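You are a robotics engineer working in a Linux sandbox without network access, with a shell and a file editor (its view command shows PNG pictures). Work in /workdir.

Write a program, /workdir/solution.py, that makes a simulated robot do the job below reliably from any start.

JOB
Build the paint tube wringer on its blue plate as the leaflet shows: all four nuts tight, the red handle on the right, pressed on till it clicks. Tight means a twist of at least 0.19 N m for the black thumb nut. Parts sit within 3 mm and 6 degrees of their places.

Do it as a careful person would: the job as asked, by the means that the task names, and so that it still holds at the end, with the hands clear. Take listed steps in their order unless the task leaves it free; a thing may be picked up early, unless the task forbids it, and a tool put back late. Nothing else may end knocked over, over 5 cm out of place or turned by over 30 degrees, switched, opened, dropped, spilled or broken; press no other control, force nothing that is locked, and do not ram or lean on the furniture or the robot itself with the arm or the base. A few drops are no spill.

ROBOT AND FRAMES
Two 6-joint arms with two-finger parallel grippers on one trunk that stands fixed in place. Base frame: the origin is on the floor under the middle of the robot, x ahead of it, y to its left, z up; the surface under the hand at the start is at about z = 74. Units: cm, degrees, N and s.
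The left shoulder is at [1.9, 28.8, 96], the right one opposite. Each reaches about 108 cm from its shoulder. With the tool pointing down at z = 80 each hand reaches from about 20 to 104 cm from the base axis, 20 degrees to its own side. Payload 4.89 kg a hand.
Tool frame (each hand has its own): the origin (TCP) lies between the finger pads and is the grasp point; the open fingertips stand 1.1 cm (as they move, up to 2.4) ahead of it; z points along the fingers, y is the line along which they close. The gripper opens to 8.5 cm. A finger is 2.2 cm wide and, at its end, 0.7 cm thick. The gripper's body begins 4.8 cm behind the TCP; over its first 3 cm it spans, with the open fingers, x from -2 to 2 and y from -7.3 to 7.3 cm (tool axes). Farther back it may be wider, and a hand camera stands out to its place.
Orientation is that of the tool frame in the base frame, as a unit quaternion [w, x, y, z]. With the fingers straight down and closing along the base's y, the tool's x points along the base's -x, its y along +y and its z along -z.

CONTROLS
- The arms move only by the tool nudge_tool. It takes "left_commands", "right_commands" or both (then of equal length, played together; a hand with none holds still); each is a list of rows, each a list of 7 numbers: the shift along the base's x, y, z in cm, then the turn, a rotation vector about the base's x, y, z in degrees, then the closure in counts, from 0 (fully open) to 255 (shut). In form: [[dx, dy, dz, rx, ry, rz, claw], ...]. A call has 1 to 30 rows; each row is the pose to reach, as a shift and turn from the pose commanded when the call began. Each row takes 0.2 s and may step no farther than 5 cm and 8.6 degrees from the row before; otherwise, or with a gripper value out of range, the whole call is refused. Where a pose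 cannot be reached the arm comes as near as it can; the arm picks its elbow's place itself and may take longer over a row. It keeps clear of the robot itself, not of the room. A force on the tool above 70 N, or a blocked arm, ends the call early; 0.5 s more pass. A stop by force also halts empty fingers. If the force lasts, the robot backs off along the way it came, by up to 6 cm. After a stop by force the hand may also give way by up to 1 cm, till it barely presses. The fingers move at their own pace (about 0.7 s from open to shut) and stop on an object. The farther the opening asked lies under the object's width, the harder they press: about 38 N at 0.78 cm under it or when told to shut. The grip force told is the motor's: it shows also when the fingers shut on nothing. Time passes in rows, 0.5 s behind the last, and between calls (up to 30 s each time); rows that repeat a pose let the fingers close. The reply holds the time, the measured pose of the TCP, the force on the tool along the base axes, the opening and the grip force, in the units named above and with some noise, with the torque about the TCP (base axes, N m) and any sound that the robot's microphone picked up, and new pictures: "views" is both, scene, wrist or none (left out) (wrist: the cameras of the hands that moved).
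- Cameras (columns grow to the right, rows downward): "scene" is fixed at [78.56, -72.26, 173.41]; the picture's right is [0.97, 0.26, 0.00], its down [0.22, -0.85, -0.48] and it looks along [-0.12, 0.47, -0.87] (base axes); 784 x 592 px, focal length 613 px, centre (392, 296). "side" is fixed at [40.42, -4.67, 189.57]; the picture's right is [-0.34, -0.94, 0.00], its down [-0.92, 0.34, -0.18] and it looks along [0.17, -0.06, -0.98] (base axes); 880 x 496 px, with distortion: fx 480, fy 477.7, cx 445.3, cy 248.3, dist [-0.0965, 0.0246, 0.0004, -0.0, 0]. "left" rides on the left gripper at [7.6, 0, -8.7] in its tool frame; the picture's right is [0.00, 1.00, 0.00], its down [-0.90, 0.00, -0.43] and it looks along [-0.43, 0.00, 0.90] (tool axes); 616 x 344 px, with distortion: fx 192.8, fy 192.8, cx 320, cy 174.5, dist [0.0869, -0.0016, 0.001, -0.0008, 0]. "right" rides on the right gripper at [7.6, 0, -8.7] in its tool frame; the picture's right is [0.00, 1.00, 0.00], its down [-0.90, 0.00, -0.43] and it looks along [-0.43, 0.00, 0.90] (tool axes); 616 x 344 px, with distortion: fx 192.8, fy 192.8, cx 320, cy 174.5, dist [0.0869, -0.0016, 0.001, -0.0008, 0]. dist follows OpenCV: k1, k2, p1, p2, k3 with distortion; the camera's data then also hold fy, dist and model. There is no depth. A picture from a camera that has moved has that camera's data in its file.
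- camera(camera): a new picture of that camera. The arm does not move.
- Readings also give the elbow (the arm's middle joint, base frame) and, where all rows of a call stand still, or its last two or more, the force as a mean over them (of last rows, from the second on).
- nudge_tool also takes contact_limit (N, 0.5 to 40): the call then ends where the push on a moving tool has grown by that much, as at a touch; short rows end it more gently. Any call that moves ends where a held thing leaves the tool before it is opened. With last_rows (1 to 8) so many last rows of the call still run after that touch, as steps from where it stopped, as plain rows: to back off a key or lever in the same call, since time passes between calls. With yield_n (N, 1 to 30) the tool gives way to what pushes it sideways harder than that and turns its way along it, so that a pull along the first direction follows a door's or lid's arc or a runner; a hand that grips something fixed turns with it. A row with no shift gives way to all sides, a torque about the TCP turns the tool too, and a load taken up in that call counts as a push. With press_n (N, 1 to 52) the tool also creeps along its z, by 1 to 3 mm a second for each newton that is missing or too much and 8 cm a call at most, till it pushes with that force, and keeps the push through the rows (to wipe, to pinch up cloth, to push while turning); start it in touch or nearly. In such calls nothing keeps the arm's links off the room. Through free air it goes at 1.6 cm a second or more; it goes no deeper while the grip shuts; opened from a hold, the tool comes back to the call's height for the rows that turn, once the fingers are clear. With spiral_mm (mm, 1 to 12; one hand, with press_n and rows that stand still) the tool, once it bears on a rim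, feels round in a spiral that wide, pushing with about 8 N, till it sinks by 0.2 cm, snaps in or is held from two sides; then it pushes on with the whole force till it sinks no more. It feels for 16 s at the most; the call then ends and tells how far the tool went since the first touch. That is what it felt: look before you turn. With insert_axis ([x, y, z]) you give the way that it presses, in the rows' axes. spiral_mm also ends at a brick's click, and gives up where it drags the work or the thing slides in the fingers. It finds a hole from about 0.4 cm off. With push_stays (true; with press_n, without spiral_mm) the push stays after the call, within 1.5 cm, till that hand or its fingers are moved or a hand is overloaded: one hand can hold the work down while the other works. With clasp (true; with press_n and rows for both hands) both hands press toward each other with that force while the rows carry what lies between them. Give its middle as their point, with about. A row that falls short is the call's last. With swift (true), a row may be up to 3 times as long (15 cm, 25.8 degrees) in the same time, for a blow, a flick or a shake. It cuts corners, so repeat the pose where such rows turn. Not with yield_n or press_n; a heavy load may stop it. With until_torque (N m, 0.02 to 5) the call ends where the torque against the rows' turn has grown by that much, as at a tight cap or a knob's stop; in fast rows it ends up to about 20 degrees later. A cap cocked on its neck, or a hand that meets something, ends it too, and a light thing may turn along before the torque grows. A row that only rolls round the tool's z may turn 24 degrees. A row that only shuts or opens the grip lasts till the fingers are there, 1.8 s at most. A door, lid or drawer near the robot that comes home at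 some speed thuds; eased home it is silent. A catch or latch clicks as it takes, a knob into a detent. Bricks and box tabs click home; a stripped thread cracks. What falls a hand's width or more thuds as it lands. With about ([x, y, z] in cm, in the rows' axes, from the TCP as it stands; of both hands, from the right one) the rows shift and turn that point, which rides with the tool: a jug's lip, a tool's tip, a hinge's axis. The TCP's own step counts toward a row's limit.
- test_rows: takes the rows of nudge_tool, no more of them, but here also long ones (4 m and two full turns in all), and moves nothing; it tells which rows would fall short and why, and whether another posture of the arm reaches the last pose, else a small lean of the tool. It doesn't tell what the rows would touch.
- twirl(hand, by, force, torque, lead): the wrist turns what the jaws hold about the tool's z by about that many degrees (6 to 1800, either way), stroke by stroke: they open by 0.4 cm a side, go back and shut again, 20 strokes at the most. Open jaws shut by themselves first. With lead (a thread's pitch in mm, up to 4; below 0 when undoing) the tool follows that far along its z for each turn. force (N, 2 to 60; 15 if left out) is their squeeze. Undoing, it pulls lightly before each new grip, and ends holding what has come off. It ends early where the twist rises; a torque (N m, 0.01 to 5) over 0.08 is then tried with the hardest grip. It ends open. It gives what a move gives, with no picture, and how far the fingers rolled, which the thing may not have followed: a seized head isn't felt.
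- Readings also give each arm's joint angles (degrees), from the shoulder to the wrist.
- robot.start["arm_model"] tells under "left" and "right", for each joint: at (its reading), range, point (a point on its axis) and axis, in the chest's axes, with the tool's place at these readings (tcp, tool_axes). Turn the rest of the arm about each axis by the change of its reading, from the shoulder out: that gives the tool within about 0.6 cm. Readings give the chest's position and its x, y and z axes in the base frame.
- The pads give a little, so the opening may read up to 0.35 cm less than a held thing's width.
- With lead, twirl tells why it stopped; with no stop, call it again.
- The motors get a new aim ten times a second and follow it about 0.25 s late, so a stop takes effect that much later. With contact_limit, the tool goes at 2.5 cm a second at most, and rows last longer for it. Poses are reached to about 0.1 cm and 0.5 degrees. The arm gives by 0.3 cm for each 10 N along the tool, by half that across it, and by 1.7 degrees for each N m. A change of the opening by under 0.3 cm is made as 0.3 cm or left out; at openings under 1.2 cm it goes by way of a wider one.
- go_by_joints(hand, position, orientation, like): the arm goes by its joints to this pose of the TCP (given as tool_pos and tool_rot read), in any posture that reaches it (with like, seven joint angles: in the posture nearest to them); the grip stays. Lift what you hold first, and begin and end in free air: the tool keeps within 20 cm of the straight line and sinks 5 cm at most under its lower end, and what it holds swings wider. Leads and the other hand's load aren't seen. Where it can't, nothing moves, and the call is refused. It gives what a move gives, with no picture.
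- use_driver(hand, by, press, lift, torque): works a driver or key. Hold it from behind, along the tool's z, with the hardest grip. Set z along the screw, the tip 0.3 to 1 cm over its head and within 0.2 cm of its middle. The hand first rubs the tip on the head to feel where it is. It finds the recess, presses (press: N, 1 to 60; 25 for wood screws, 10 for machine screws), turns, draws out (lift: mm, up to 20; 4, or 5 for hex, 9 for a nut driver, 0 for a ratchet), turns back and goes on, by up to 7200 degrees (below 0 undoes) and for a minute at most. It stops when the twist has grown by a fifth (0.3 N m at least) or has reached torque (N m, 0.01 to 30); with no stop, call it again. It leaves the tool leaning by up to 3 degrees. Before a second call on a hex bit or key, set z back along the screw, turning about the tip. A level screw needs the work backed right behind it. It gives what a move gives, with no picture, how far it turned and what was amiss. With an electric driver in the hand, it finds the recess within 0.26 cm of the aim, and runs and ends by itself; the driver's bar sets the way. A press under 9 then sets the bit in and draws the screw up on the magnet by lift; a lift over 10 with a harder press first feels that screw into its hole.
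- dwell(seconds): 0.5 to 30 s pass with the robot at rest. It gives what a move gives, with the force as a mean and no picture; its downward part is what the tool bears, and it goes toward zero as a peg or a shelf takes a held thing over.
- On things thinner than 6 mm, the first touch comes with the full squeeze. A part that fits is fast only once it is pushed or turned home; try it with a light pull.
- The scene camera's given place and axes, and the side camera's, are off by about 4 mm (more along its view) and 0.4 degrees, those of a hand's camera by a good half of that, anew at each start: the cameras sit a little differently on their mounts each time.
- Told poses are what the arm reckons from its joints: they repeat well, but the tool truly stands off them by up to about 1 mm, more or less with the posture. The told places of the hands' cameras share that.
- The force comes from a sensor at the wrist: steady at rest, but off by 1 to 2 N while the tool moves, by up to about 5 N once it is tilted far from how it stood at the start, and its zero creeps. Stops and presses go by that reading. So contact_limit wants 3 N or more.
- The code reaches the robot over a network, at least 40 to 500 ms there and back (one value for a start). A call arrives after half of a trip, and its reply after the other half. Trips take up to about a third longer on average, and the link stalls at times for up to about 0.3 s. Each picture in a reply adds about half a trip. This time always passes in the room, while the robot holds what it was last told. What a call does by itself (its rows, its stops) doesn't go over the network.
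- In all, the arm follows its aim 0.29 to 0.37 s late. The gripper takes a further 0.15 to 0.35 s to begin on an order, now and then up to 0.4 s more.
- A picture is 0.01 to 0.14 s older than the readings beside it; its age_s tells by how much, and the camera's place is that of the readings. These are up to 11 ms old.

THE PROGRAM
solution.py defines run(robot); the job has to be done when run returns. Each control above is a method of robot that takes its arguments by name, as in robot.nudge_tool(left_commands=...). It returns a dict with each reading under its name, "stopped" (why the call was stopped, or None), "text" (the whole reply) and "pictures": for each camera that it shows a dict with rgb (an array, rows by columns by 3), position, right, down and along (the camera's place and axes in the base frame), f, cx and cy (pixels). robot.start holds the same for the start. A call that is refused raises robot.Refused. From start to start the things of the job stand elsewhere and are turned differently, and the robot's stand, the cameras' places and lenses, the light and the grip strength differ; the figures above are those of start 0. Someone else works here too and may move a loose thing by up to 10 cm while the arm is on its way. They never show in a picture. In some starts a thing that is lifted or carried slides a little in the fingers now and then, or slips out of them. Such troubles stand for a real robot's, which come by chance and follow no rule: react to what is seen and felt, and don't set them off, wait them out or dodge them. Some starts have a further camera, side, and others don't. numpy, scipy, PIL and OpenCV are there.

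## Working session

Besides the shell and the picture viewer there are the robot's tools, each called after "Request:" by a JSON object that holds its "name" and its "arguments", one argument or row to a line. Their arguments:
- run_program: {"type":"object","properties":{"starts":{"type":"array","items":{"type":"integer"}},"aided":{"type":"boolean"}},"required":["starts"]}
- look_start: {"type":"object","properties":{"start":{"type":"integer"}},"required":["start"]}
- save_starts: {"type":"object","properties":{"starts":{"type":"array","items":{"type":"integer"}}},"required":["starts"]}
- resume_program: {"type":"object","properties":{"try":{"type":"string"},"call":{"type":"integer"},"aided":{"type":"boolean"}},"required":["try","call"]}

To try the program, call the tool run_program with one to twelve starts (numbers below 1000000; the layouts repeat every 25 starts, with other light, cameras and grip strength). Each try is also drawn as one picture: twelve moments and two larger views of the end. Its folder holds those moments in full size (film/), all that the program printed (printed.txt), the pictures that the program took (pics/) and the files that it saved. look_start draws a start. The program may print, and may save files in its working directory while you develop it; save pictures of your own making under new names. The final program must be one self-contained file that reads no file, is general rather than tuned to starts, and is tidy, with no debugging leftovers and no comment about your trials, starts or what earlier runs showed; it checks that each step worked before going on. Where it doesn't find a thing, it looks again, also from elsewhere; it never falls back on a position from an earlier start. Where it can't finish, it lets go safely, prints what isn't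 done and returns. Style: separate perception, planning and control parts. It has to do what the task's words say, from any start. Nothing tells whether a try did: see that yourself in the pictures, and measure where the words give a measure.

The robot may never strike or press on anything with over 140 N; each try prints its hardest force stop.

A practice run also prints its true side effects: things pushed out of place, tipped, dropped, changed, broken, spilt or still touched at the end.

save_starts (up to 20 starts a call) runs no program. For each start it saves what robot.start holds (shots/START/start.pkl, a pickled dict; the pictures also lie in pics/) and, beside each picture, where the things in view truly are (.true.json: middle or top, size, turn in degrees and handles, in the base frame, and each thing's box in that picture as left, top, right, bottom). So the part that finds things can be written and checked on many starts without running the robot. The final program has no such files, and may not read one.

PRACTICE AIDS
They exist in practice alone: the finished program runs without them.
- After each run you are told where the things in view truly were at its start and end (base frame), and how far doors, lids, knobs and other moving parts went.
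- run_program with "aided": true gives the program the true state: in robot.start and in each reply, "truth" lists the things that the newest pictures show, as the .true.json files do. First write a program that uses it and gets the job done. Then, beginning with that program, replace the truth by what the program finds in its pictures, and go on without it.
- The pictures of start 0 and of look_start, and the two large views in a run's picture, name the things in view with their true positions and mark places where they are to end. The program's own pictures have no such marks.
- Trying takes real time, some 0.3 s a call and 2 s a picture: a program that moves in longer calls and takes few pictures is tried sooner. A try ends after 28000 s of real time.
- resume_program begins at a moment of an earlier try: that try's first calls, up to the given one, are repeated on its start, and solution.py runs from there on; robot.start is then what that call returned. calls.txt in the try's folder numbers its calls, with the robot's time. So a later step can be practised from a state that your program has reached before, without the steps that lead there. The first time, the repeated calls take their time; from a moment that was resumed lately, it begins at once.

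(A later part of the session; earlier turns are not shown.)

```bash
cd /workdir && cat src/a_geometry.py src/b_parts.py
```

```text
import copy
import itertools
from dataclasses import dataclass, replace
from functools import cached_property, lru_cache

import cv2
import numpy as np
from scipy.spatial import ConvexHull
from scipy.spatial.transform import Rotation


# ======================================================================================
# Geometry (cm, degrees; a pose is a 4 x 4 matrix)
# ======================================================================================

X, Y, Z = np.eye(3)


def pose(position=(0, 0, 0), rotation=np.eye(3)):
    matrix = np.eye(4)
    matrix[:3, :3], matrix[:3, 3] = rotation, position
    return matrix


def turn(vector):
    """Rotation matrix of a rotation vector in degrees."""
    return cv2.Rodrigues(np.radians(np.asarray(vector, float)))[0]


def turn_vector(rotation):
    return Rotation.from_matrix(rotation).as_rotvec(degrees=True)


def turn_between(a, b):
    cosine = ((a[:3, :3] * b[:3, :3]).sum() - 1) / 2
    return np.degrees(np.arccos(np.clip(cosine, -1, 1)))


def swing(start, end):
    """The least rotation that takes one direction to another."""
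    return turn(unit(np.cross(start, end)) * angle_between(start, end))


def inverse(matrix):
    return pose(-matrix[:3, :3].T @ matrix[:3, 3], matrix[:3, :3].T)


def apply(matrix, points):
    return np.asarray(points, float) @ matrix[:3, :3].T + matrix[:3, 3]


def shifted(matrix, shift):
    return pose(matrix[:3, 3] + shift, matrix[:3, :3])


def nudged(matrix, step):
    """The pose shifted by step[:3] and turned about its own origin by step[3:]."""
    return pose(matrix[:3, 3] + step[:3], turn(step[3:]) @ matrix[:3, :3])


def unit(vectors):
    vectors = np.asarray(vectors, float)
    return vectors / (np.linalg.norm(vectors, axis=-1, keepdims=True) + 1e-12)


def angle_between(a, b):
    return np.degrees(np.arccos(np.clip(unit(a) @ unit(b), -1, 1)))


def heading(direction):
    return np.degrees(np.arctan2(direction[1], direction[0]))


def wrapped(angle, period=360):
    return (angle + period / 2) % period - period / 2


def box(x, y, z):
    """Corners of a box; a number stands for a range centred on zero."""
    ranges = [(-r / 2, r / 2) if np.isscalar(r) else r for r in (x, y, z)]
    return np.array(list(itertools.product(*ranges)), float)


def prism(outline, axis, low, high):
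    """Corners of a convex outline drawn out along an axis (0, 1 or 2)."""
    return np.vstack([np.insert(np.array(outline, float), axis, level, 1) for level in (low, high)])


def circle(radius, centre=(0, 0), sides=24):
    angles = np.arange(sides) * 2 * np.pi / sides
    return radius * np.c_[np.cos(angles), np.sin(angles)] + centre


def spokes_round(axis):
    """Unit vectors all round an axis."""
    first = unit(np.cross(axis, (0.3, 0.5, 0.7)))
    return circle(1, sides=20) @ np.array([first, np.cross(axis, first)])


def cylinder(radius, axis, low, high, centre=(0, 0), sides=24):
    return prism(circle(radius, centre, sides), axis, low, high)


class Solid:
    """A union of convex pieces, with points sampled along the edges that a picture shows.

    holes are (centre, normal, radius) of circles that lie in the solid's faces.
    """

    SHARP = np.cos(np.radians(35))

    def __init__(self, pieces, holes=(), spacing=0.14):
        self.pieces = [np.asarray(piece, float) for piece in pieces]
        self.holes = [(np.array(c, float), np.array(n, float), r) for c, n, r in holes]
        self.spacing = spacing
        self.hulls = [ConvexHull(piece) for piece in self.pieces]
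        self.planes = [np.unique(hull.equations.round(7), axis=0) for hull in self.hulls]
        self.corners = np.vstack(self.pieces)
        self.radius = np.linalg.norm(self.corners, axis=1).max()

    @cached_property
    def edges(self):
        """Rows of point, tangent, the normals of the two faces, and whether it is sharp."""
        samples = np.vstack([self._edge_samples(hull) for hull in self.hulls])
        samples = samples[self._is_real_edge(samples)]
        return np.vstack([samples] + [self._hole_samples(*hole) for hole in self.holes])

    @cached_property
    def probes(self):
        """Points on the corners and edges, thinned out, to test for collisions with."""
        points = np.vstack([self.corners, self.edges[:, :3]])
        return points[np.unique(np.round(points / 0.3), axis=0, return_index=True)[1]]

    def _edge_samples(self, hull):
        samples = []
        for face, neighbours in enumerate(hull.neighbors):
            for corner, other in enumerate(neighbours):
                left, right = hull.equations[[face, other], :3]
                if other < face or left @ right > 0.9999:
                    continue
                a, b = hull.points[np.delete(hull.simplices[face], corner)]
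                count = max(1, round(np.linalg.norm(b - a) / self.spacing))
                for share in (np.arange(count) + 0.5) / count:
                    samples.append([*(a + share * (b - a)), *unit(b - a), *left, *right,
                                    left @ right < self.SHARP])
        return np.array(samples)

    def _is_real_edge(self, samples):
        """False where an edge is buried in another piece or runs through a flat face."""
        angles = (np.arange(24) + 0.5) * np.pi / 12
        u, v = samples[:, 6:9], np.cross(samples[:, 3:6], samples[:, 6:9])
        ring = samples[:, None, :3] + 0.01 * (
            np.cos(angles)[:, None] * u[:, None] + np.sin(angles)[:, None] * v[:, None])
        filled = (self.distance(ring) < 0).sum(1)
        return np.where(samples[:, 12] > 0, (abs(filled - 12) > 1) & (filled < 22), filled <= 12)

    @staticmethod
    def _hole_samples(centre, normal, radius):
        spokes = spokes_round(normal)
        normals = np.tile(normal, (len(spokes), 1))
        return np.c_[centre + radius * spokes, np.cross(normal, spokes), normals, normals,
                     np.ones(len(spokes))]

    def placed(self, place):
        return [apply(place, piece) for piece in self.pieces]

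    def distance(self, points):
        """A lower bound of the distance to the solid; negative inside it."""
        return np.min([(points @ p[:, :3].T + p[:, 3]).max(-1) for p in self.planes], axis=0)

    def gap(self, points, far):
        """The least distance of any of the points, or `far` if none is nearer."""
        low, high = self.corners.min(0) - far, self.corners.max(0) + far
        near = points[((points > low) & (points < high)).all(1)]
        return min(far, self.distance(near).min()) if len(near) else far

    def hides(self, points, eye):
        """Which of the points the solid hides from the eye (all in the solid's frame)."""
        hidden = np.zeros(len(points), bool)
        for planes in self.planes:
            start = points @ planes[:, :3].T + planes[:, 3] + 0.012
            slope = (eye - points) @ planes[:, :3].T
            crossing = -start / np.where(abs(slope) < 1e-9, 1e-9, slope)
            enter = np.where(slope <= -1e-9, crossing, 0).max(1)
            leave = np.where(slope > -1e-9, crossing, 1).min(1)
            hidden |= np.maximum(enter, 0) < np.minimum(leave, 1)
        return hidden

    def visible_edges(self, eye):
        """Points and tangents of the edge samples that are seen from the eye."""
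        points, tangents, left, right, sharp = np.split(self.edges, (3, 6, 9, 12), axis=1)
        sight = unit(eye - points)
        left, right = (sight * left).sum(1), (sight * right).sum(1)
        facing = np.where(sharp[:, 0] > 0, np.maximum(left, right) > 0.03, left * right < 0)
        index = np.flatnonzero(facing)
        index = index[~self.hides(points[index], eye)]
        return points[index], tangents[index]


# ======================================================================================
# The parts, the leaflet's steps and the gripper
#
# A part's frame has its origin in the part's middle and lies as in the finished wringer:
# x away from the robot, y along the rollers to the left, z up.
# ======================================================================================

TABLE = 74.0
SIDES = (-1, 1)
HALF_TURNS = [turn(180 * axis) for axis in (X, Y, Z)]

PLATE_TOP, CHEEK_TOP, STUD_TOP = 0.8, 7.1, 9.5
ROLLER_X, STUD_SPREAD, CHEEK_Y = 1.0, 2.6, 5.3
STUDS = [(ROLLER_X + a * STUD_SPREAD, b * CHEEK_Y) for a in (1, -1) for b in (1, -1)]


def plate_solid(stud_foot):
    ramp = [(-5.56, 0.7), (-5.56, 0.85), (-1.59, 3.6), (-1.03, 3.6), (-1.03, 0.7)]
    bolts = [cylinder(0.533, 2, 0.7, 1.1, (4.9 * a, 7.9 * b), 6) for a in SIDES for b in SIDES]
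    studs = [cylinder(0.3, 2, stud_foot, STUD_TOP, centre) for centre in STUDS]
    return Solid([box(11.97, 17.96, (0, PLATE_TOP)), prism(ramp, 1, -3.4, 3.4)] + bolts + studs,
                 spacing=0.2)


def board_solid():
    rails = [box((1.2 * side, 2.0 * side), (0.9, 9.6), (0.7, 1.6)) for side in SIDES]
    return Solid([box(10.0, 20.8, (0, 0.8))] + rails, spacing=0.4)


def cradle_solid():
    forks = [box((1.8 * a, 3.8 * a), (4.9 * b, 5.7 * b), (0.7, 3.0)) for a in SIDES for b in SIDES]
    return Solid([box(9.6, 12.6, (0, 0.8))] + forks, spacing=0.4)


def cheek_solid():
    posts = [box((1.02 * side, 3.8 * side), 1.6, 6.3) for side in SIDES]
    holes = [((STUD_SPREAD * a, 0, 3.15 * b), b * Z, 0.33) for a in SIDES for b in SIDES]
    return Solid(posts + [box(2.2, 1.6, (-3.15, -2.35))], holes)


def block_solid(height, groove_below, groove_above):
    core = (0.45 * groove_below - height / 2, height / 2 - 0.45 * groove_above)
    pieces = [box(1.1, 2.4, core)]
    for side in SIDES:
        pieces.append(box((0.5 * side, 0.97 * side), 2.4, height))
        pieces += [box((0.9 * side, 1.4 * side), (0.85 * end, 1.2 * end), height) for end in SIDES]
    return Solid(pieces, spacing=0.1)


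def bar_solid():
    holes = [((STUD_SPREAD * a, 0, 0.5 * b), b * Z, 0.34) for a in SIDES for b in SIDES]
    return Solid([box(7.6, 1.6, 1.0)], holes)


def roller_solid(splined):
    pieces = [cylinder(1.15, 1, -3.9, 3.9), cylinder(0.5, 1, -6.7, 6.7)]
    return Solid(pieces + [cylinder(0.42, 1, -8.4, -6.6)] * splined)


def nut_solid():
    head, boss = cylinder(1.16, 2, -0.23, 0.65, sides=48), cylinder(0.65, 2, -0.65, -0.2)
    return Solid([head, boss], [(0.65 * side * Z, side * Z, 0.28) for side in SIDES])


def handle_solid():
    """The mouth of its bore lies at y = 2.2."""
    hub = np.vstack([cylinder(0.9, 1, 0.5, 2.2), cylinder(0.4, 1, -0.4, 0.5)])
    wing = np.array([(0, -0.1), (1.48, 0.9), (2.88, 0.22), (2.87, -2.12), (1.28, -2.18),
                     (0, -1.18)])
    wings = [prism(wing * (side, 1), 2, -0.33, 0.33) for side in SIDES]
    return Solid([hub] + wings, [((0, 2.2, 0), Y, 0.42)], spacing=0.1)


@dataclass(eq=False)
class Site:
    """Where a part can be pinched: a point, the line of closing and the width there.

    The line may turn about `axis` by the angles in `rolls`.
    """

    point: tuple
    across: np.ndarray
    width: float
    axis: np.ndarray = None
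    rolls: tuple = (0,)
    thin: bool = False  # whether a finger may pass over the part's edge when the line is turned
    keep_off: float = 0.0  # how far from the point the fingertips have to stay

    def extra_depth(self, roll):
        sag = self.thin * self.width / 2 * abs(np.sin(np.radians(roll)))
        return max(sag - 0.2, 0) - self.keep_off


@dataclass(eq=False)
class Kind:
    """A kind of thing. It goes into its seat by its first site."""

    name: str
    colour: str
    solid: Solid
    symmetries: list = ()
    sites: list = ()
    round_about: np.ndarray = None
    count: int = 1
    depth: float = 0.0  # how far the fingertips reach past the first site
    stored_at: float = 0.0  # how high above the table it is kept
    mouth: float = 0.0  # how high above the table its origin is when it begins to go in
    short: float = 0.0  # how far above its seat it stops while the fingers hold it
    leans: tuple = ()  # tilts at which it can be laid down, so that it stays or rights itself
    hop: float = 0.0  # how far above the table it may be let go

    @property
    def shallowest(self):
        """The least depth at which the fingertips still hold it."""
        return -0.45 if self.round_about is None and self.height(np.eye(3)) > 0.6 else 0.1

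    def height(self, rotation):
        """How high its origin lies when it rests on a level surface, turned so."""
        return -(self.solid.corners @ rotation[2, :3]).min()

    @cached_property
    def rests(self):
        """The ways it can lie on a table, from upright to upside down."""
        ways = [np.eye(3), *(turn(90 * axis) for axis in (X, -X, Y, -Y)), HALF_TURNS[1]]
        highest = min(3.3, 2.2 * self.height(ways[0]))
        return sorted((way for way in ways if self.height(way) <= highest), key=self.tilt)

    @cached_property
    def lays(self):
        """The ways it can be put on a table, the best first."""
        leaning = [turn(tilt * axis) for tilt in self.leans for axis in (X, -X, Y, -Y)]
        return sorted(self.rests + leaning, key=self.tilt)

    def alike(self, place):
        """The poses that look the same as this one."""
        return [place] + [place @ pose(rotation=symmetry) for symmetry in self.symmetries]

    def tilt(self, place):
        """By how much a thing turned so leans from upright."""
        ups = [twin[2, :3] for twin in self.alike(pose(rotation=place[:3, :3]))]
        if self.round_about is None:
            return min(angle_between(up, Z) for up in ups)
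        wanted = angle_between(Z, self.round_about)
        return min(abs(angle_between(up, self.round_about) - wanted) for up in ups)

    def levelled(self, place, within):
        """The pose swung onto the way of resting that it is within some degrees of, if any."""
        if self.round_about is None:
            aims = [(axis * np.sign(axis[2]), Z) for axis in place[:3, :3].T]
        else:
            axis = place[:3, :3] @ self.round_about
            aims = [(axis, unit(axis * (1, 1, 0))), (axis, Z * np.sign(axis[2]))]
        now, aim = min(aims, key=lambda pair: angle_between(*pair))
        if angle_between(now, aim) < within:
            return pose(place[:3, 3], swing(now, aim) @ place[:3, :3])
        return None


def block_sites(height):
    return [Site((0, 0, 0), Y, 2.4), Site((0, 0, 0), X, 2.8), Site((0, 0, 0), Z, height)]


PLATE = Kind("plate", "blue", plate_solid(stud_foot=0.7))
PLATE_MARKS = plate_solid(stud_foot=7.6)  # below their threads the studs mirror the plate
BOARD = Kind("board", "wood", board_solid())
CRADLE = Kind("cradle", "wood", cradle_solid(), HALF_TURNS[2:])

ALL_ROUND = range(-180, 180, 15)
ROLLER_SITES = [*(Site((0, along, 0), X, 2.3, Y, ALL_ROUND) for along in (0, -2.6, 2.6)),
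                Site((0, 0, 0), Y, 7.8, keep_off=0.85)]
CHEEK_SITES = [Site((0, 0, 1.6), X, 7.6), Site((2.4, 0, 1.6), Y, 1.6), Site((2.4, 0, 0), Z, 6.3),
               Site((2.41, 0, 0), X, 2.78), Site((2.4, 0, -1.6), Y, 1.6)]
BAR_SITES = [Site((0, 0, 0), X, 7.6)] + [Site((along, 0, 0), across, width) for along in (0, 2.6)
                                         for across, width in ((Y, 1.6), (Z, 1.0))]
NUT_SITES = [Site((0, 0, 0.2), Y, 2.4, Z, range(0, 90, 15)), Site((0, 0, 0), Z, 1.3)]
HANDLE_SITES = [Site((0, -0.9, 0), X, 5.78, Y, range(-15, 16, 3), thin=True),
                Site((0, 1.7, 0), X, 1.8, Y, ALL_ROUND), Site((2, -0.9, 0), Z, 0.66)]

CHEEK = Kind("cheek", "grey", cheek_solid(), HALF_TURNS[2:], CHEEK_SITES,
             count=2, depth=0.95, mouth=STUD_TOP + 3.15)
BRONZE = Kind("bronze block", "yellow", block_solid(1.5, False, True), HALF_TURNS[2:],
              block_sites(1.5), count=2, depth=0.5, mouth=CHEEK_TOP + 0.75)
SPACER = Kind("black spacer", "black", block_solid(2.5, True, True), HALF_TURNS,
              block_sites(2.5), count=2, depth=-0.1, mouth=CHEEK_TOP + 1.25)
WHITE = Kind("white block", "grey", block_solid(1.4, True, False), HALF_TURNS[2:],
             block_sites(1.4), count=2, mouth=CHEEK_TOP + 0.7, short=0.5)
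SILVER = Kind("silver roller", "grey", roller_solid(False), HALF_TURNS[2:], ROLLER_SITES, Y,
              depth=0.5, stored_at=1.55, mouth=CHEEK_TOP + 0.5, short=0.4)
GOLD = Kind("gold roller", "yellow", roller_solid(True), [], ROLLER_SITES, Y,
            depth=0.7, stored_at=1.55, mouth=CHEEK_TOP + 0.5)
BAR = Kind("red bar", "red", bar_solid(), HALF_TURNS, BAR_SITES,
           count=2, depth=0.3, stored_at=1.6, mouth=STUD_TOP + 0.5, hop=0.7)
NUT = Kind("thumb nut", "black", nut_solid(), [turn(90 * k * Z) for k in (1, 2, 3)], NUT_SITES, Z,
           count=4, depth=0.45, stored_at=0.3, mouth=STUD_TOP + 0.65, short=0.45,
           leans=(45,), hop=0.7)
HANDLE = Kind("red handle", "red", handle_solid(), HALF_TURNS[1:2], HANDLE_SITES,
              depth=0.6, stored_at=0.85)
PARTS = [CHEEK, BRONZE, SILVER, SPACER, GOLD, WHITE, BAR, NUT, HANDLE]


@dataclass(eq=False)
class Thing:
    kind: Kind
    place: np.ndarray
    score: float = 1.0  # how well the pictures bear it out, up to 1
    evidence: float = 0.0  # how much of them it explains, to compare its poses by

    @property
    def position(self):
        return self.place[:3, 3]

    @property
    def shape(self):
        return self.kind.solid, self.place

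    @property
    def pieces(self):
        return self.kind.solid.placed(self.place)

    def apart(self, point):
        return np.linalg.norm(self.position - point)


def leaflet_steps():
    """Each part and its seat in the plate's frame, in the leaflet's order."""
    def pair(kind, height):
        return [(kind, (ROLLER_X, side * CHEEK_Y, height)) for side in (1, -1)]

    return [*pair(CHEEK, 3.95), *pair(BRONZE, 2.35), (SILVER, (ROLLER_X, 0, 3.1)),
            *pair(SPACER, 4.35), (GOLD, (ROLLER_X, 0, 5.6)), *pair(WHITE, 6.3), *pair(BAR, 7.6),
            *[(NUT, (x, y, 8.75)) for x, y in STUDS], (HANDLE, (ROLLER_X, -9.1, 5.6))]


DOWN = np.diag([-1.0, 1.0, -1.0])
WIDEST = 8.5
CAMERA_MOUNT = pose((7.58, 0, -8.74), turn((0, -25.5, 0)) @ turn((0, 0, 90)))
WRIST = Solid([cylinder(4.3, 2, -29, -7.8, sides=8), box((3, 10), 4, (-13, -7.8)),
               box((-5.6, -3), 3.6, (-12.2, -8))], spacing=1.0)
WRIST_JOINTS = Solid([cylinder(4.5, 1, -5.5, 10, sides=8), cylinder(4.5, 0, -5.5, 19, (10, 0), 8)],
                     spacing=1.5)


def tip_ahead(opening):
    """How far the fingertips stand ahead of the TCP."""
    return np.sqrt(5.7 ** 2 - (opening / 2 - 0.55) ** 2) - 3.29


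@lru_cache
def finger_solid(opening):
    """The fingers with their links, and the palm, in the tool's frame."""
    tip = np.array([opening / 2, tip_ahead(opening)])
    knuckle, outer = circle(0.62, tip + (0.55, -5.15), 8), circle(0.62, tip + (2.55, -5.25), 8)
    outlines = [(1.1, tip + [(0, 0), (0.7, 0), (0.75, -3.75), (0, -3.75)]),
                (0.7, tip + [(0.6, -0.2), (1.12, -0.65), (1.2, -5), (0.6, -5)]),
                (1.95, np.vstack([knuckle, circle(0.7, (1.1, -8.0), 8)])),
                (1.35, np.vstack([knuckle, outer, circle(0.8, (6.9, -8.4), 8)]))]
    pieces = [prism(outline * (side, 1), 0, -half, half)
              for half, outline in outlines for side in SIDES]
    return Solid(pieces + [box(4.0, 5.0, (-9, -5.1))], spacing=0.5)


def pad_solid(opening):
    tip = tip_ahead(opening)
    return Solid([box(2.2, (side * opening / 2, side * (opening / 2 + 0.6)), (tip - 3.75, tip))
                  for side in SIDES])
```

```bash
cd /workdir && cat src/c_perception.py
```

```text
# ======================================================================================
# Perception
# ======================================================================================

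class View:
    """A picture with its camera; for a hand's camera also the tool's pose and opening."""

    def __init__(self, picture, camera, tool=None, opening=None):
        self.picture, self.camera, self.tool, self.opening = picture, camera, tool, opening
        self.rgb = picture["rgb"]
        self.focal = np.array([picture["f"], picture.get("fy", picture["f"])])
        self.centre = np.array([picture["cx"], picture["cy"]])
        self.distortion = np.array(picture.get("dist", np.zeros(5)), float)
        self.size = np.array(self.rgb.shape[1::-1])

    @staticmethod
    def told_camera(picture):
        axes = np.column_stack([picture["right"], picture["down"], picture["along"]])
        return pose(picture["position"], Rotation.from_matrix(axes).as_matrix())

    @classmethod
    def from_hand(cls, picture, position, mount, opening):
        tool = pose(position, (cls.told_camera(picture) @ inverse(CAMERA_MOUNT))[:3, :3])
        return cls(picture, tool @ mount, tool, opening)

    def remounted(self, mount):
        """The same view, given a better estimate of the camera's place on its hand."""
        return View(self.picture, self.tool @ mount, self.tool, self.opening)

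    @property
    def eye(self):
        return self.camera[:3, 3]

    def _distort(self, flat):
        k1, k2, p1, p2, k3 = self.distortion
        x, y = flat[..., 0], flat[..., 1]
        r2 = x * x + y * y
        gain = 1 + r2 * (k1 + r2 * (k2 + r2 * k3)) + 2 * p1 * y + 2 * p2 * x
        return np.stack([x * gain + p2 * r2, y * gain + p1 * r2], -1)

    def pixels(self, local):
        """Where points given in the camera's frame show."""
        flat = local[..., :2] / np.maximum(local[..., 2:], 0.01)
        return self._distort(np.clip(flat, -2, 2)) * self.focal + self.centre

    def project(self, points):
        return self.pixels(apply(inverse(self.camera), points))

    def rays(self, pixels):
        flat = wanted = (np.asarray(pixels, float) - self.centre) / self.focal
        for _ in range(25):
            flat = flat + 0.7 * (wanted - self._distort(flat))
        return unit(np.insert(flat, 2, 1.0, axis=-1)) @ self.camera[:3, :3].T

    def at_height(self, pixels, height):
        rays = self.rays(pixels)
        return self.eye + rays * (height - self.eye[2]) / np.minimum(rays[..., 2:], -1e-3)

    def outline(self, pieces, margin=None):
        """A mask of the pixels that convex pieces cover, and the window that it stands for.

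        The window is the whole picture or, with a margin, the pieces' surroundings.
        """
        pixels = self.project(np.vstack(pieces))
        low, high = np.zeros(2, int), self.size
        if margin is not None:
            low = np.clip(pixels.min(0).astype(int) - margin, 0, self.size - 1)
            high = np.clip(pixels.max(0).astype(int) + margin + 2, low + 1, self.size)
        mask = np.zeros((high - low)[::-1], np.uint8)
        pixels = np.round((pixels - low) * 16).astype(np.int32)
        for piece in np.split(pixels, np.cumsum([len(piece) for piece in pieces[:-1]], dtype=int)):
            cv2.fillConvexPoly(mask, cv2.convexHull(piece), 1, shift=4)
        return mask, np.s_[low[1]:high[1], low[0]:high[0]]

    def scale(self, point):
        """Pixels per cm at a point."""
        return self.focal[0] / max((point - self.eye) @ self.camera[:3, 2], 1.0)

    @cached_property
    def smooth(self):
        return cv2.GaussianBlur(self.rgb.astype(np.float32), (0, 0), 0.6)

    @cached_property
    def hidden(self):
        """A mask of the pixels that the fingers cover."""
        if self.tool is None:
            return np.zeros(self.size[::-1], np.uint8)
        mask, _ = self.outline(finger_solid(round(self.opening, 1)).placed(self.tool))
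        mask[-22:] = 1
        return cv2.dilate(mask, np.ones((5, 5), np.uint8))

    @cached_property
    def colours(self):
        """For each colour, how well each pixel has it (0 to 1), judged against the green table."""
        log = np.log(self.smooth + 6)
        red, blue, light = log[..., 0] - log[..., 1], log[..., 2] - log[..., 1], log.mean(-1)
        free = self.hidden == 0
        table = free & (light > 4.2) & (abs(red + 0.12) < 0.17) & (abs(blue + 0.12) < 0.17)
        if table.sum() > 100:
            table &= red + blue < np.percentile((red + blue)[table], 5) + 0.06
            red, blue, light = (layer - np.median(layer[table]) for layer in (red, blue, light))
        plain = rise(red, 0.27, 0.2) * rise(red, -0.12, -0.05) * rise(abs(blue - 0.04), 0.22, 0.15)
        neutral = plain * rise(red + blue, 0.06, 0.12)
        maps = {
            "table": rise(np.hypot(red, blue), 0.07, 0.04) * rise(light, -0.9, -0.7),
            "grey": neutral * rise(light, -0.62, -0.45),
            "black": np.maximum(neutral * rise(light, -0.4, -0.55), plain * rise(light, -0.7, -0.9)),
            "yellow": rise(blue, -0.33, -0.48) * rise(red, 0.1, 0.18),
            "red": rise(red, 0.55, 0.75) * rise(blue, -0.45, -0.3),
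            "wood": rise(red, 0.14, 0.22) * rise(blue, -0.06, -0.13),
            "blue": rise(blue - red, 0.12, 0.25),
        }
        return {name: (layer * free).astype(np.float32) for name, layer in maps.items()}

    def behind(self, things, height):
        """The view with those parts of the things hidden too that rise above a height."""
        pieces = [np.maximum(piece, (-np.inf, -np.inf, height))
                  for thing in things for piece in thing.pieces if piece[:, 2].max() > height]
        if not pieces:
            return self
        view = copy.copy(self)
        view.hidden = self.hidden | cv2.dilate(self.outline(pieces)[0], np.ones((3, 3)))
        view.colours = {name: layer * (view.hidden == 0) for name, layer in self.colours.items()}
        return view

    def shows(self, pixels, margin=4):
        """Which of these places lie in the picture and are not hidden."""
        inside = ((pixels >= margin) & (pixels < self.size - margin)).all(-1)
        return inside & (sample(self.hidden, pixels, cv2.INTER_NEAREST) == 0)

    def nearest_edges(self, pixels, normals, reach):
        """For each pixel, the offset to the best edge along its normal, and its strength."""
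        steps = np.arange(-reach - 1, reach + 1.01, 0.5)
        lines = pixels[:, None] + steps[:, None] * normals[:, None]
        along = normals[:, None, ::-1] * (1, -1)
        profile = sum(sample(self.smooth, lines + k * along, cv2.INTER_CUBIC) for k in (-1, 0, 1))
        slope = np.linalg.norm(profile[:, 2:] - profile[:, :-2], axis=-1) / 3
        before, here, after, steps = slope[:, :-2], slope[:, 1:-1], slope[:, 2:], steps[2:-2]
        peaks = (here >= before) & (here > after)
        merit = peaks * np.sqrt(here) * np.exp(-0.5 * (steps / (0.8 * reach)) ** 2)
        best = np.arange(len(pixels)), merit.argmax(1)
        bend = np.minimum(before[best] - 2 * here[best] + after[best], -1e-6)
        offsets = steps[best[1]] + np.clip(0.25 * (before[best] - after[best]) / bend, -0.5, 0.5)
        return offsets, here[best] * peaks[best]


def rise(values, start, end):
    return np.clip((values - start) / (end - start), 0, 1)


def sample(image, pixels, interpolation=cv2.INTER_LINEAR):
    """The image's values at an array of pixels."""
    shape = pixels.shape[:-1] + image.shape[2:]
    if pixels.size == 0:
        return np.zeros(shape, image.dtype)
    grid = pixels.reshape(len(pixels), -1, 2).astype(np.float32)
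    return cv2.remap(image, grid, None, interpolation).reshape(shape)


# ---- Fitting solids to the edges in pictures ----

FAINT_EDGE, CLEAR_EDGE = 5, 25


def seen_edges(view, solid, local):
    """The solid's edge points that the view shows, with their pixels and normals there.

    local is the solid's pose in the camera's frame.
    """
    points, tangents = solid.visible_edges(inverse(local)[:3, 3])
    pixels = view.pixels(apply(local, points))
    along = unit(view.pixels(apply(local, points + 0.01 * tangents)) - pixels)
    shown = view.shows(pixels)
    return points[shown], pixels[shown], along[shown, ::-1] * (1, -1)


def align(sightings, spread, reaches=(4, 2.5, 1.5, 1.5)):
    """The parameters that bring solids onto the edges in their pictures.

    sightings(parameters) lists the arguments of seen_edges for each solid and view; spread
    tells how far from zero each parameter is expected to be.
    """
    spread = np.asarray(spread, float)
    value = np.zeros(len(spread))
    for reach in reaches:
        trials = [sightings(value + 1e-3 * step) for step in np.eye(len(spread))]
        rows = []
        for index, (view, solid, local) in enumerate(sightings(value)):
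            points, pixels, normals = seen_edges(view, solid, local)
            if len(points):
                offsets, strength = view.nearest_edges(pixels, normals, reach)
                slopes = [((view.pixels(apply(trial[index][2], points)) - pixels) * normals).sum(1)
                          for trial in trials]
                weights = np.minimum(strength / CLEAR_EDGE, 1) * (strength > FAINT_EDGE)
                rows.append(np.c_[np.transpose(slopes) / 1e-3, offsets, weights])
        if not rows:
            break
        rows = np.vstack(rows)
        slopes, offsets, weights = rows[:, :-2], rows[:, -2], rows[:, -1]
        step = np.zeros(len(spread))
        for scale in np.geomspace(reach, 0.2 * reach, 8):
            trust = weights ** 2 / (1 + ((offsets - slopes @ step) / scale) ** 2)
            step = np.linalg.solve(slopes.T * trust @ slopes + np.diag(spread ** -2),
                                   slopes.T * trust @ offsets - value / spread ** 2)
        value = value + step
    return value


def fit(views, solid, place, spread, axes=np.eye(3), **options):
    """The solid's pose, refined; spread is given along and about the columns of axes."""
    def moved(step):
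        return nudged(place, np.r_[axes @ step[:3], axes @ step[3:]])

    def sightings(step):
        return [(view, solid, inverse(view.camera) @ moved(step)) for view in views]

    return moved(align(sightings, np.maximum(spread, 1e-5), **options))


def edge_hits(views, solid, place):
    """For each visible point of the solid's edges, how well it lies on an edge of the picture."""
    hits = [np.zeros(0)]
    for view in views:
        points, pixels, normals = seen_edges(view, solid, inverse(view.camera) @ place)
        if len(points):
            offsets, strength = view.nearest_edges(pixels, normals, 2)
            hits.append(np.exp(-0.5 * (offsets / 0.7) ** 2) * np.clip(strength / 12, 0, 1) ** 2)
    return np.concatenate(hits)


def pads_alone(views):
    """A view of the open fingers, with the changing table behind them averaged away."""
    rgb = np.mean([view.rgb for view in views], axis=0).astype(np.uint8)
    return View({**views[0].picture, "rgb": rgb}, np.eye(4)), pad_solid(views[0].opening)


def rough_mount(views):
    """The camera's place on its hand, from the finger pads alone."""
    view, pads = pads_alone(views)
    offsets = itertools.product((-0.3, 0, 0.3), (-0.3, 0, 0.3), (-1.2, -0.6, 0, 0.6, 1.2))
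    places = [fit([view], pads, inverse(CAMERA_MOUNT @ pose(offset)), [0.3, 0.3, 0.5, 0, 0, 0])
              for offset in offsets]
    return inverse(max(places, key=lambda place: edge_hits([view], pads, place).mean()))


def calibrate(views, mount, plate, doubt):
    """The camera's place on its hand and the plate's pose, refined on the plate and the pads.

    doubt tells how far off the plate may be along x, y and z and in its turn.
    """
    def unpack(values):
        return (mount @ pose(values[:3], turn(values[3:6])),
                nudged(plate, np.r_[values[6:9], 0, 0, values[9]]))

    def sightings(values):
        camera, place = unpack(values)
        return [(*pads, inverse(camera))] + [
            (view, PLATE_MARKS, inverse(view.tool @ camera) @ place) for view in views]

    pads = pads_alone(views)
    return unpack(align(sightings, [0.2] * 3 + [0.4] * 3 + list(doubt), (4, 3, 2, 1.5, 1.5)))


def calibrate_either_way(views, mount, plate):
    """The same for a roughly known plate, whose ramp may be on either side."""
    def evidence(found):
        return rated([view.remounted(found[0]) for view in views], PLATE, found[1]).evidence

    return max((calibrate(views, mount, plate @ pose(rotation=turn(yaw * Z)), (1, 1, 0.1, 3))
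                for yaw in (0, 180)), key=evidence)


# ---- Finding things by colour and outline ----

def patches(kind, place):
    """The colours by which a thing is known, each with the convex pieces that show it."""
    pieces = kind.solid.placed(place)
    if kind is CHEEK:  # its sides mirror the table
        return [("grey", [np.c_[p[:, :2], np.full(len(p), p[:, 2].max())] for p in pieces])]
    if kind is GOLD:
        ends = [cylinder(0.42, 1, *span, sides=8) for span in ((-8.4, -4.1), (4.1, 6.7))]
        return [("yellow", pieces[:1]), ("grey", [apply(place, end) for end in ends])]
    if kind in (PLATE, BOARD):
        return [(kind.colour, pieces[:1])]
    return [(kind.colour, pieces)]


def colour_match(view, kind, place, slide=0):
    """How well the view has the thing's colour within its outline and not around it (up to 1).

    The outline may slide by some cm; the thing's pose for the best match is given too.
    None stands for a thing that the view doesn't show.
    """
    scale = view.scale(place[:3, 3])
    ring, slide = int(np.clip(0.5 * scale, 2, 6)), int(slide * scale)
    total = area = shown = 0
    for colour, pieces in patches(kind, place):
        inside, window = view.outline(pieces, ring + slide)
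        if min(inside.shape) < 3:
            return None, place
        kernel = 2 * inside.astype(np.float32) - cv2.dilate(inside, np.ones((2 * ring + 1,) * 2))
        layer = cv2.copyMakeBorder(view.colours[colour][window], *[slide] * 4, cv2.BORDER_CONSTANT)
        total = total + cv2.matchTemplate(layer, kernel, cv2.TM_CCORR)
        area += inside.sum()
        shown += (inside > view.hidden[window]).sum()
    framed = abs(view.project(apply(place, kind.solid.corners)) / view.size - 0.5).max(1) < 0.5
    if shown < 0.5 * area or area < 12 or framed.mean() < 0.85:
        return None, place
    if slide:
        row, column = np.unravel_index(total.argmax(), total.shape)
        middle = np.vstack(patches(kind, place)[0][1]).mean(0)
        moved = view.at_height(view.project(middle) + (column - slide, row - slide), middle[2])
        place = shifted(place, moved - middle)
    return total.max() / shown, place


def blobs(view, kind, place):
    """Where the kind's colour shows in blobs that could be a thing lying as at place."""
    pieces = patches(kind, place)[0][1]
    middle = np.vstack(pieces).mean(0)
    size = cv2.contourArea(cv2.convexHull(np.vstack(pieces)[:, :2].astype(np.float32)))
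< truncated lines 324-368 >
...olid(kind):
    return PLATE_MARKS if kind is PLATE else kind.solid


def rated(views, kind, place):
    """The thing, scored by how well the views bear it out in colour and edges."""
    views = best_views(views, Thing(kind, place), len(views))
    if not views:
        return Thing(kind, place, 0.0, 0.0)
    colour = max(colour_score(views, kind, place), 0)
    hits = edge_hits(views, edge_solid(kind), place)
    return Thing(kind, place, np.sqrt(colour * hits.sum() / max(len(hits), 40)),
                 np.sqrt(colour) * (hits - 0.35).sum())


def climb(views, kind, place, steps):
    """The pose, moved by such steps and parts of them to where the views have its colour best."""
    best = colour_score(views, kind, place)
    for share in (1, 1, 0.5, 0.25):
        for step in share * np.diag(steps)[np.flatnonzero(steps)]:
            for trial in (nudged(place, step), nudged(place, -step)):
                if (score := colour_score(views, kind, trial)) > best:
                    best, place = score, trial
                    break
    return place


def alike(a, b, distance, angle):
    """Whether two things lie so nearly the same way."""
    if a.kind is not b.kind or a.apart(b.position) > distance:
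        return False
    axis = a.kind.round_about
    return any(angle > (turn_between(twin, b.place) if axis is None else
                        angle_between(twin[:3, :3] @ axis, b.place[:3, :3] @ axis))
               for twin in a.kind.alike(a.place))


def overlap(a, b):
    """Whether two things cover much of each other, seen from above."""
    hulls = [cv2.convexHull(apply(thing.place, thing.kind.solid.corners)[:, :2].astype(np.float32))
             for thing in (a, b)]
    return cv2.intersectConvexConvex(*hulls)[0] > 0.35 * min(map(cv2.contourArea, hulls))


def spot(views, kinds, table, wanted=in_work_area, tumbled=False):
    """Things of these kinds that the views show, the surest first."""
    rough = [(guess, view) for kind in kinds for view in views
             for guess in guesses(view, kind, kind.rests if tumbled else kind.rests[:1],
                                  table + (0.3 if tumbled else kind.stored_at), wanted)]
    tried, found = [], []
    for guess, view in sorted(rough, key=lambda pair: pair[0].apart(pair[1].eye)):
        done = tried + [thing for thing in found if thing.score > 0.55]
        if any(alike(guess, other, 0.7, 20) for other in done):
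            continue
        tried.append(guess)
        kind, near = guess.kind, best_views(views, guess) or [view]
        place = guess.place
        loose = 0.4 if tumbled or kind is NUT else 0
        if loose:
            place = at_best_height(near, guess, view.eye, (-0.6, 4.5 if tumbled else 0.9))
        if colour_score(near, kind, place) > 0.2:
            place = climb(near, kind, place, [0.3, 0.3, loose, 0, 0, 15 / kind.solid.radius])
            place = fit(near, edge_solid(kind), place, [0.5, 0.5, loose + 0.05, 0, 0, 8],
                        reaches=(3, 2, 1.5))
            found.append(rated(near, kind, place))
    surest = []
    for thing in sorted(found, key=lambda thing: -thing.score - 0.02 * thing.kind.solid.radius):
        if thing.score > 0.25 and not any(overlap(thing, other) for other in surest):
            surest.append(thing)
    return sorted(surest, key=lambda thing: -thing.score)


def at_best_height(views, thing, eye, span):
    """The thing's pose, moved along the line of sight from the eye to where all views agree."""
    sight = (thing.position - eye) / (thing.position - eye)[2]
    places = [shifted(thing.place, lift * sight) for lift in sorted(np.arange(*span, 0.3), key=abs)]
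    return max(places, key=lambda place: colour_score(views, thing.kind, place))


# ---- Looking closely at one thing ----

def refined(views, kind, place):
    """The thing at the nearest pose that fits the views; level, unless it clearly leans."""
    def fitted(start, lean):
        start = climb(views, kind, start, [0.25, 0.25, 0.25, lean, lean, swivel])
        place = fit(views, kind.solid, start, [0.3, 0.3, 0.3, lean, lean, swivel])
        return rated(views, kind, place)

    swivel = min(20 / kind.solid.radius, 8)
    level = kind.levelled(place, within=3)
    leaning = fitted(place, swivel)
    if level is None:
        level = kind.levelled(leaning.place, within=1.5 * swivel)
    if level is None:
        return leaning
    level = fitted(level, 0)
    return leaning if leaning.evidence > 1.1 * level.evidence else level


def attitudes(kind):
    """Rotations spread over all the ways that a thing of the kind can lie."""
    height = np.linspace(0.99, -0.99, 100)
    around = np.arange(100) * np.pi * (3 - np.sqrt(5))
    directions = np.c_[np.cos(around), np.sin(around), height / np.sqrt(1 - height ** 2)]
    if kind.round_about is not None:
        return [swing(kind.round_about, direction) for direction in directions]
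    return [turn(yaw * Z) @ swing(direction, Z) for direction in directions[::2]
            for yaw in range(0, 360, 20)]


def likeliest(views, kind, places, count):
    """Of many rough poses, the few unlike ones that the views' colours favour."""
    chosen = []
    for place in sorted(places, key=lambda place: -colour_score(views, kind, place)):
        if not any(alike(Thing(kind, place), Thing(kind, other), 1, 25) for other in chosen):
            chosen.append(place)
        if len(chosen) == count:
            break
    return chosen


def locate(views, guess):
    """The exact pose of a thing that two close views show about where it is guessed.

    It is tried as guessed, lying in each of its ways, and leaning in any way.
    """
    kind = guess.kind
    best = refined(views, kind, guess.place)
    for _ in range(2):
        middle = best.position
        tries = [place for rest in kind.rests for place in likeliest(
            views, kind, [pose(middle, turn(yaw * Z) @ rest) for yaw in range(0, 360, 15)], 3)]
        tries += likeliest(views, kind, [pose(middle, way) for way in attitudes(kind)], 8)
        best = max([best] + [refined(views, kind, place) for place in tries],
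                   key=lambda thing: thing.evidence)
        if not 0.3 < best.score < 0.68:
            break
    return best


def lacks_hole(views, thing):
    """Whether no dark hole shows where one faces the camera, as in a lid that looks like a nut."""
    darkness = []
    for view, (centre, normal, radius) in itertools.product(views, thing.kind.solid.holes):
        middle, facing = apply(thing.place, centre), thing.place[:3, :3] @ normal
        if unit(view.eye - middle) @ facing > 0.6:
            points = np.vstack([middle, middle + 1.8 * radius * spokes_round(facing)])
            inside, *around = sample(view.smooth, view.project(points)).mean(1) + 6
            darkness.append(np.log(np.median(around) / inside))
    return max(darkness, default=1) < 0.4


def seen_again(views, thing):
    """The thing as newer views show it, if it has stayed about where it was."""
    place = fit(views, thing.kind.solid, thing.place, [0.15, 0.15, 0.01, 0, 0, 1.5],
                reaches=(3, 2, 1.5))
    hits = edge_hits(views, thing.kind.solid, place)
    return Thing(thing.kind, place, hits.sum() / max(len(hits), 40))


def in_fingers(view, kind, held):
    """The pose in the tool's frame of a part that is held about so."""
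    place = fit([view], kind.solid, view.tool @ held, [0.3, 0.03, 0.3, 0.3, 4, 0.3],
                view.tool[:3, :3], reaches=(4, 3, 2, 1.5))
    return inverse(view.tool) @ place


def slide(view, kind, before):
    """How far a held part has slid along the fingers, judged across the line of sight."""
    fits = [in_fingers(view, kind, shifted(before, down * Z)) for down in (0, 0.35, 0.7, 1.05)]
    hits = [edge_hits([view], kind.solid, view.tool @ held).sum() for held in fits]
    now = fits[np.argmax(np.multiply(hits, (1.15, 1, 1, 1)))]
    sight = unit(now[:3, 3] - apply(inverse(view.tool), view.eye))
    across = unit(Z - sight[2] * sight)
    return (now[:3, 3] - before[:3, 3]) @ across / across[2]


# ---- What is known of the table ----

class Floor:
    """A map of the table top: where it is bare, and how high unknown things may stand on it.

    Large things, such as the leaflet and the wall, are taken to rise steeply from their foot.
    """

    CELL, CORNER, SHAPE = 0.5, np.array([35, -85]), np.array([180, 290])
    BARE, WOOD, FOREIGN, COVERED, UNSEEN = range(5)

    def __init__(self, level):
        self.level = level
        corners = np.moveaxis(np.indices(self.SHAPE), 0, -1) * self.CELL + self.CORNER
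        self.points = np.insert(corners, 2, level, axis=-1)
        self.cells = np.full(self.SHAPE, self.UNSEEN, np.uint8)
        self.large, self.heights = np.zeros(self.SHAPE, bool), np.zeros(self.SHAPE)

    def update(self, views, things):
        seen = np.min([self._cells_in(view, things) for view in views], axis=0)
        kept = (seen == self.UNSEEN) | (seen == self.COVERED) & (self.large | (self.cells == self.BARE))
        self.cells = np.where(kept, self.cells, seen)
        foreign = self.cells == self.FOREIGN
        dense = cv2.blur(foreign + 0.5 * (self.cells == self.WOOD), (41, 13)) > 0.8
        large = ~opened(~foreign, (7, 21)) & (cv2.dilate(np.uint8(dense), np.ones((13, 41))) > 0)
        self.large = large & (np.cumsum(self.cells == self.BARE, axis=0) > 40)
        widened = cv2.dilate(np.uint8(self.large), np.ones((1, 5)))
        self.heights = np.max([0.8 * opened(self.cells == self.WOOD, (3, 3)),
                               3.5 * opened(foreign & ~self.large, (3, 3)),
                               2.4 * self.CELL * np.cumsum(widened, axis=0)], axis=0)

    def _cells_in(self, view, things):
        known, _ = view.outline([piece for thing in things for piece in thing.pieces])
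        known = cv2.dilate(known, np.ones((7, 7))) > 0
        picture = np.select([view.colours["table"] > 0.5, known, view.colours["wood"] > 0.5],
                            [self.BARE, self.COVERED, self.WOOD], self.FOREIGN).astype(np.uint8)
        pixels = view.project(self.points)
        shown = view.shows(pixels) & (unit(self.points - view.eye)[..., 2] < -0.4)
        return np.where(shown, sample(picture, pixels, cv2.INTER_NEAREST), self.UNSEEN)

    def at(self, layer, points):
        index = np.clip(np.round((points[..., :2] - self.CORNER) / self.CELL), 0, self.SHAPE - 1)
        return layer[tuple(np.moveaxis(index.astype(int), -1, 0))]


def opened(mask, size):
    """The mask without its specks."""
    return cv2.morphologyEx(mask.astype(np.uint8), cv2.MORPH_OPEN, np.ones(size)) > 0


class Bench:
    """All that is known to stand on the table."""

    def __init__(self, plate):
        self.plate, self.level = plate, plate.position[2]
        self.fixed, self.loose, self.mistaken = [plate], [], []
        self.blocked = []  # tool poses on the way to which the hand met something
        self.floor = Floor(self.level)

    @property
    def things(self):
        return self.fixed + self.loose

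    @property
    def headroom(self):
        """A height that clears every loose part, wherever it may have been put meanwhile."""
        tops = [piece[:, 2].max() for thing in self.loose for piece in thing.pieces]
        return max(tops + [self.level + 4]) + 1.2

    def missing(self, kind):
        return kind.count - sum(thing.kind is kind for thing in self.things)

    def take_stock(self, views):
        """Enter the board, the parts and the rollers' cradle."""
        self.floor.update(views, self.fixed)
        self.fixed += [board for board in spot(views, [BOARD], self.level) if board.score > 0.5][:1]
        self.admit(spot(views, PARTS, self.level))
        rollers = [thing for thing in self.loose if thing.kind in (SILVER, GOLD)]
        if len(rollers) == 2 and abs(rollers[0].apart(rollers[1].position) - 5.7) < 0.7:
            middle = (rollers[0].position + rollers[1].position) / 2
            self.fixed.append(Thing(CRADLE, pose((*middle[:2], self.level), rollers[0].place[:3, :3])))
        self.floor.update(views, self.things)

    def search(self, views, kind):
        """Enter parts of a kind that are missing, however they lie."""
        self.admit(spot(views, [kind], self.level, tumbled=True))
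        self.floor.update(views, self.things)

    def admit(self, sighted):
        """Enter the likeliest of the sighted parts, as far as such parts are missing."""
        for thing in sorted(sighted, key=self.promise, reverse=True):
            known = any(other.kind.solid.distance(apply(inverse(other.place), thing.position)) < 0.1
                        or alike(thing, other, 1.2, 180) for other in self.things + self.mistaken)
            if self.missing(thing.kind) > 0 and self.promise(thing) > 0.25 and not known:
                self.loose.append(thing)

    def promise(self, thing):
        """A sighting's score, less for one far off or on the leaflet."""
        around = thing.position[:2] + circle(2.5, sides=8)
        odd = thing.apart(self.plate.position) > 50 or self.floor.at(self.floor.large, around).any()
        return thing.score - 0.3 * odd

    def others(self, thing):
        return [other for other in self.things if other is not thing]

    def unmasked(self, views, thing):
        """The views without what hides the thing in them."""
        return [view.behind(self.others(thing), thing.position[2] + 0.3) for view in views]

    def clearance(self, shapes, without=None, far=2.0):
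        """How near the shapes come to the table or to anything on it (`far` at most)."""
        least = far
        for solid, place in shapes:
            points = apply(place, solid.probes)
            ground = self.level + self.floor.at(self.floor.heights, points)
            least = min(least, (points[:, 2] - ground).min() + 0.15)
            low, high = points.min(0) - far, points.max(0) + far
            for thing in self.others(without):
                other = thing.kind.solid
                if np.linalg.norm(np.clip(thing.position, low, high) - thing.position) < other.radius:
                    local = inverse(thing.place) @ place
                    least = min(least, other.gap(apply(local, solid.probes), far),
                                solid.gap(apply(inverse(local), other.probes), far))
        return least

    def free_spots(self, room):
        """Points of bare table with so much room around them."""
        free = (self.floor.heights == 0) & (self.floor.cells < Floor.COVERED)
        free = (~opened(~free, (2, 2))).astype(np.uint8)
        for thing in self.things:
            cells = (np.vstack(thing.pieces)[:, :2] - Floor.CORNER) / Floor.CELL
            cv2.fillConvexPoly(free, cv2.convexHull(cells[:, ::-1].astype(np.int32)), 0)
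        roomy = cv2.distanceTransform(free, cv2.DIST_L2, 5) * Floor.CELL > room
        return self.floor.points[::4, ::4][roomy[::4, ::4]]
```

```bash
cd /workdir && sed -n 315,372p src/c_perception.py
```

```text
        place = shifted(place, moved - middle)
    return total.max() / shown, place


def blobs(view, kind, place):
    """Where the kind's colour shows in blobs that could be a thing lying as at place."""
    pieces = patches(kind, place)[0][1]
    middle = np.vstack(pieces).mean(0)
    size = cv2.contourArea(cv2.convexHull(np.vstack(pieces)[:, :2].astype(np.float32)))
    mask = (view.colours[kind.colour] > 0.5).astype(np.uint8)
    _, _, stats, centres = cv2.connectedComponentsWithStats(mask)
    keep = np.flatnonzero(stats[1:, cv2.CC_STAT_AREA] >= 10) + 1
    points = view.at_height(centres[keep], middle[2])
    for point, area in zip(points, stats[keep, cv2.CC_STAT_AREA]):
        if in_work_area(point) and 0.15 < area / view.scale(point) ** 2 / size < 6:
            yield point


def in_work_area(point):
    return 33 < point[0] < 120 and -85 < point[1] < 55


def guesses(view, kind, rests, level, wanted):
    """Rough poses of things of a kind in one view, at places that `wanted` accepts."""
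    half_turn = any(np.allclose(symmetry, HALF_TURNS[2]) for symmetry in kind.symmetries)
    step = np.clip(40 / kind.solid.radius, 6, 15)
    found = []
    for rest in rests:
        lying = pose((0, 0, level + kind.height(rest)), rest)
        yaws = np.arange(0, 180 if half_turn and abs(rest[2, 2]) > 0.9 else 360, step)
        if kind is NUT and abs(rest[2, 2]) > 0.9:
            yaws = [0]
        for point in filter(wanted, blobs(view, kind, lying)):
            slide = 3.0 if kind is CHEEK else 0.4 + 0.25 * kind.solid.radius
            tries = [colour_match(view, kind, pose((*point[:2], 0), turn(yaw * Z)) @ lying, slide)
                     for yaw in yaws]
            scores = np.array([score or 0 for score, _ in tries])
            peaks = (scores >= np.roll(scores, 1)) & (scores >= np.roll(scores, -1))
            for index in sorted(np.flatnonzero(peaks), key=lambda i: -scores[i])[:4]:
                if scores[index] > max(0.3, scores.max() - 0.12):
                    found.append(Thing(kind, tries[index][1], scores[index]))
    return found


def colour_score(views, kind, place):
    return np.mean([colour_match(view, kind, place)[0] or 0 for view in views])


def best_views(views, thing, count=3):
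    shown = [view for view in views if colour_match(view, thing.kind, thing.place)[0] is not None]
    return sorted(shown, key=lambda view: thing.apart(view.eye))[:count]


def edge_solid(kind):
    return PLATE_MARKS if kind is PLATE else kind.solid


def rated(views, kind, place):
```

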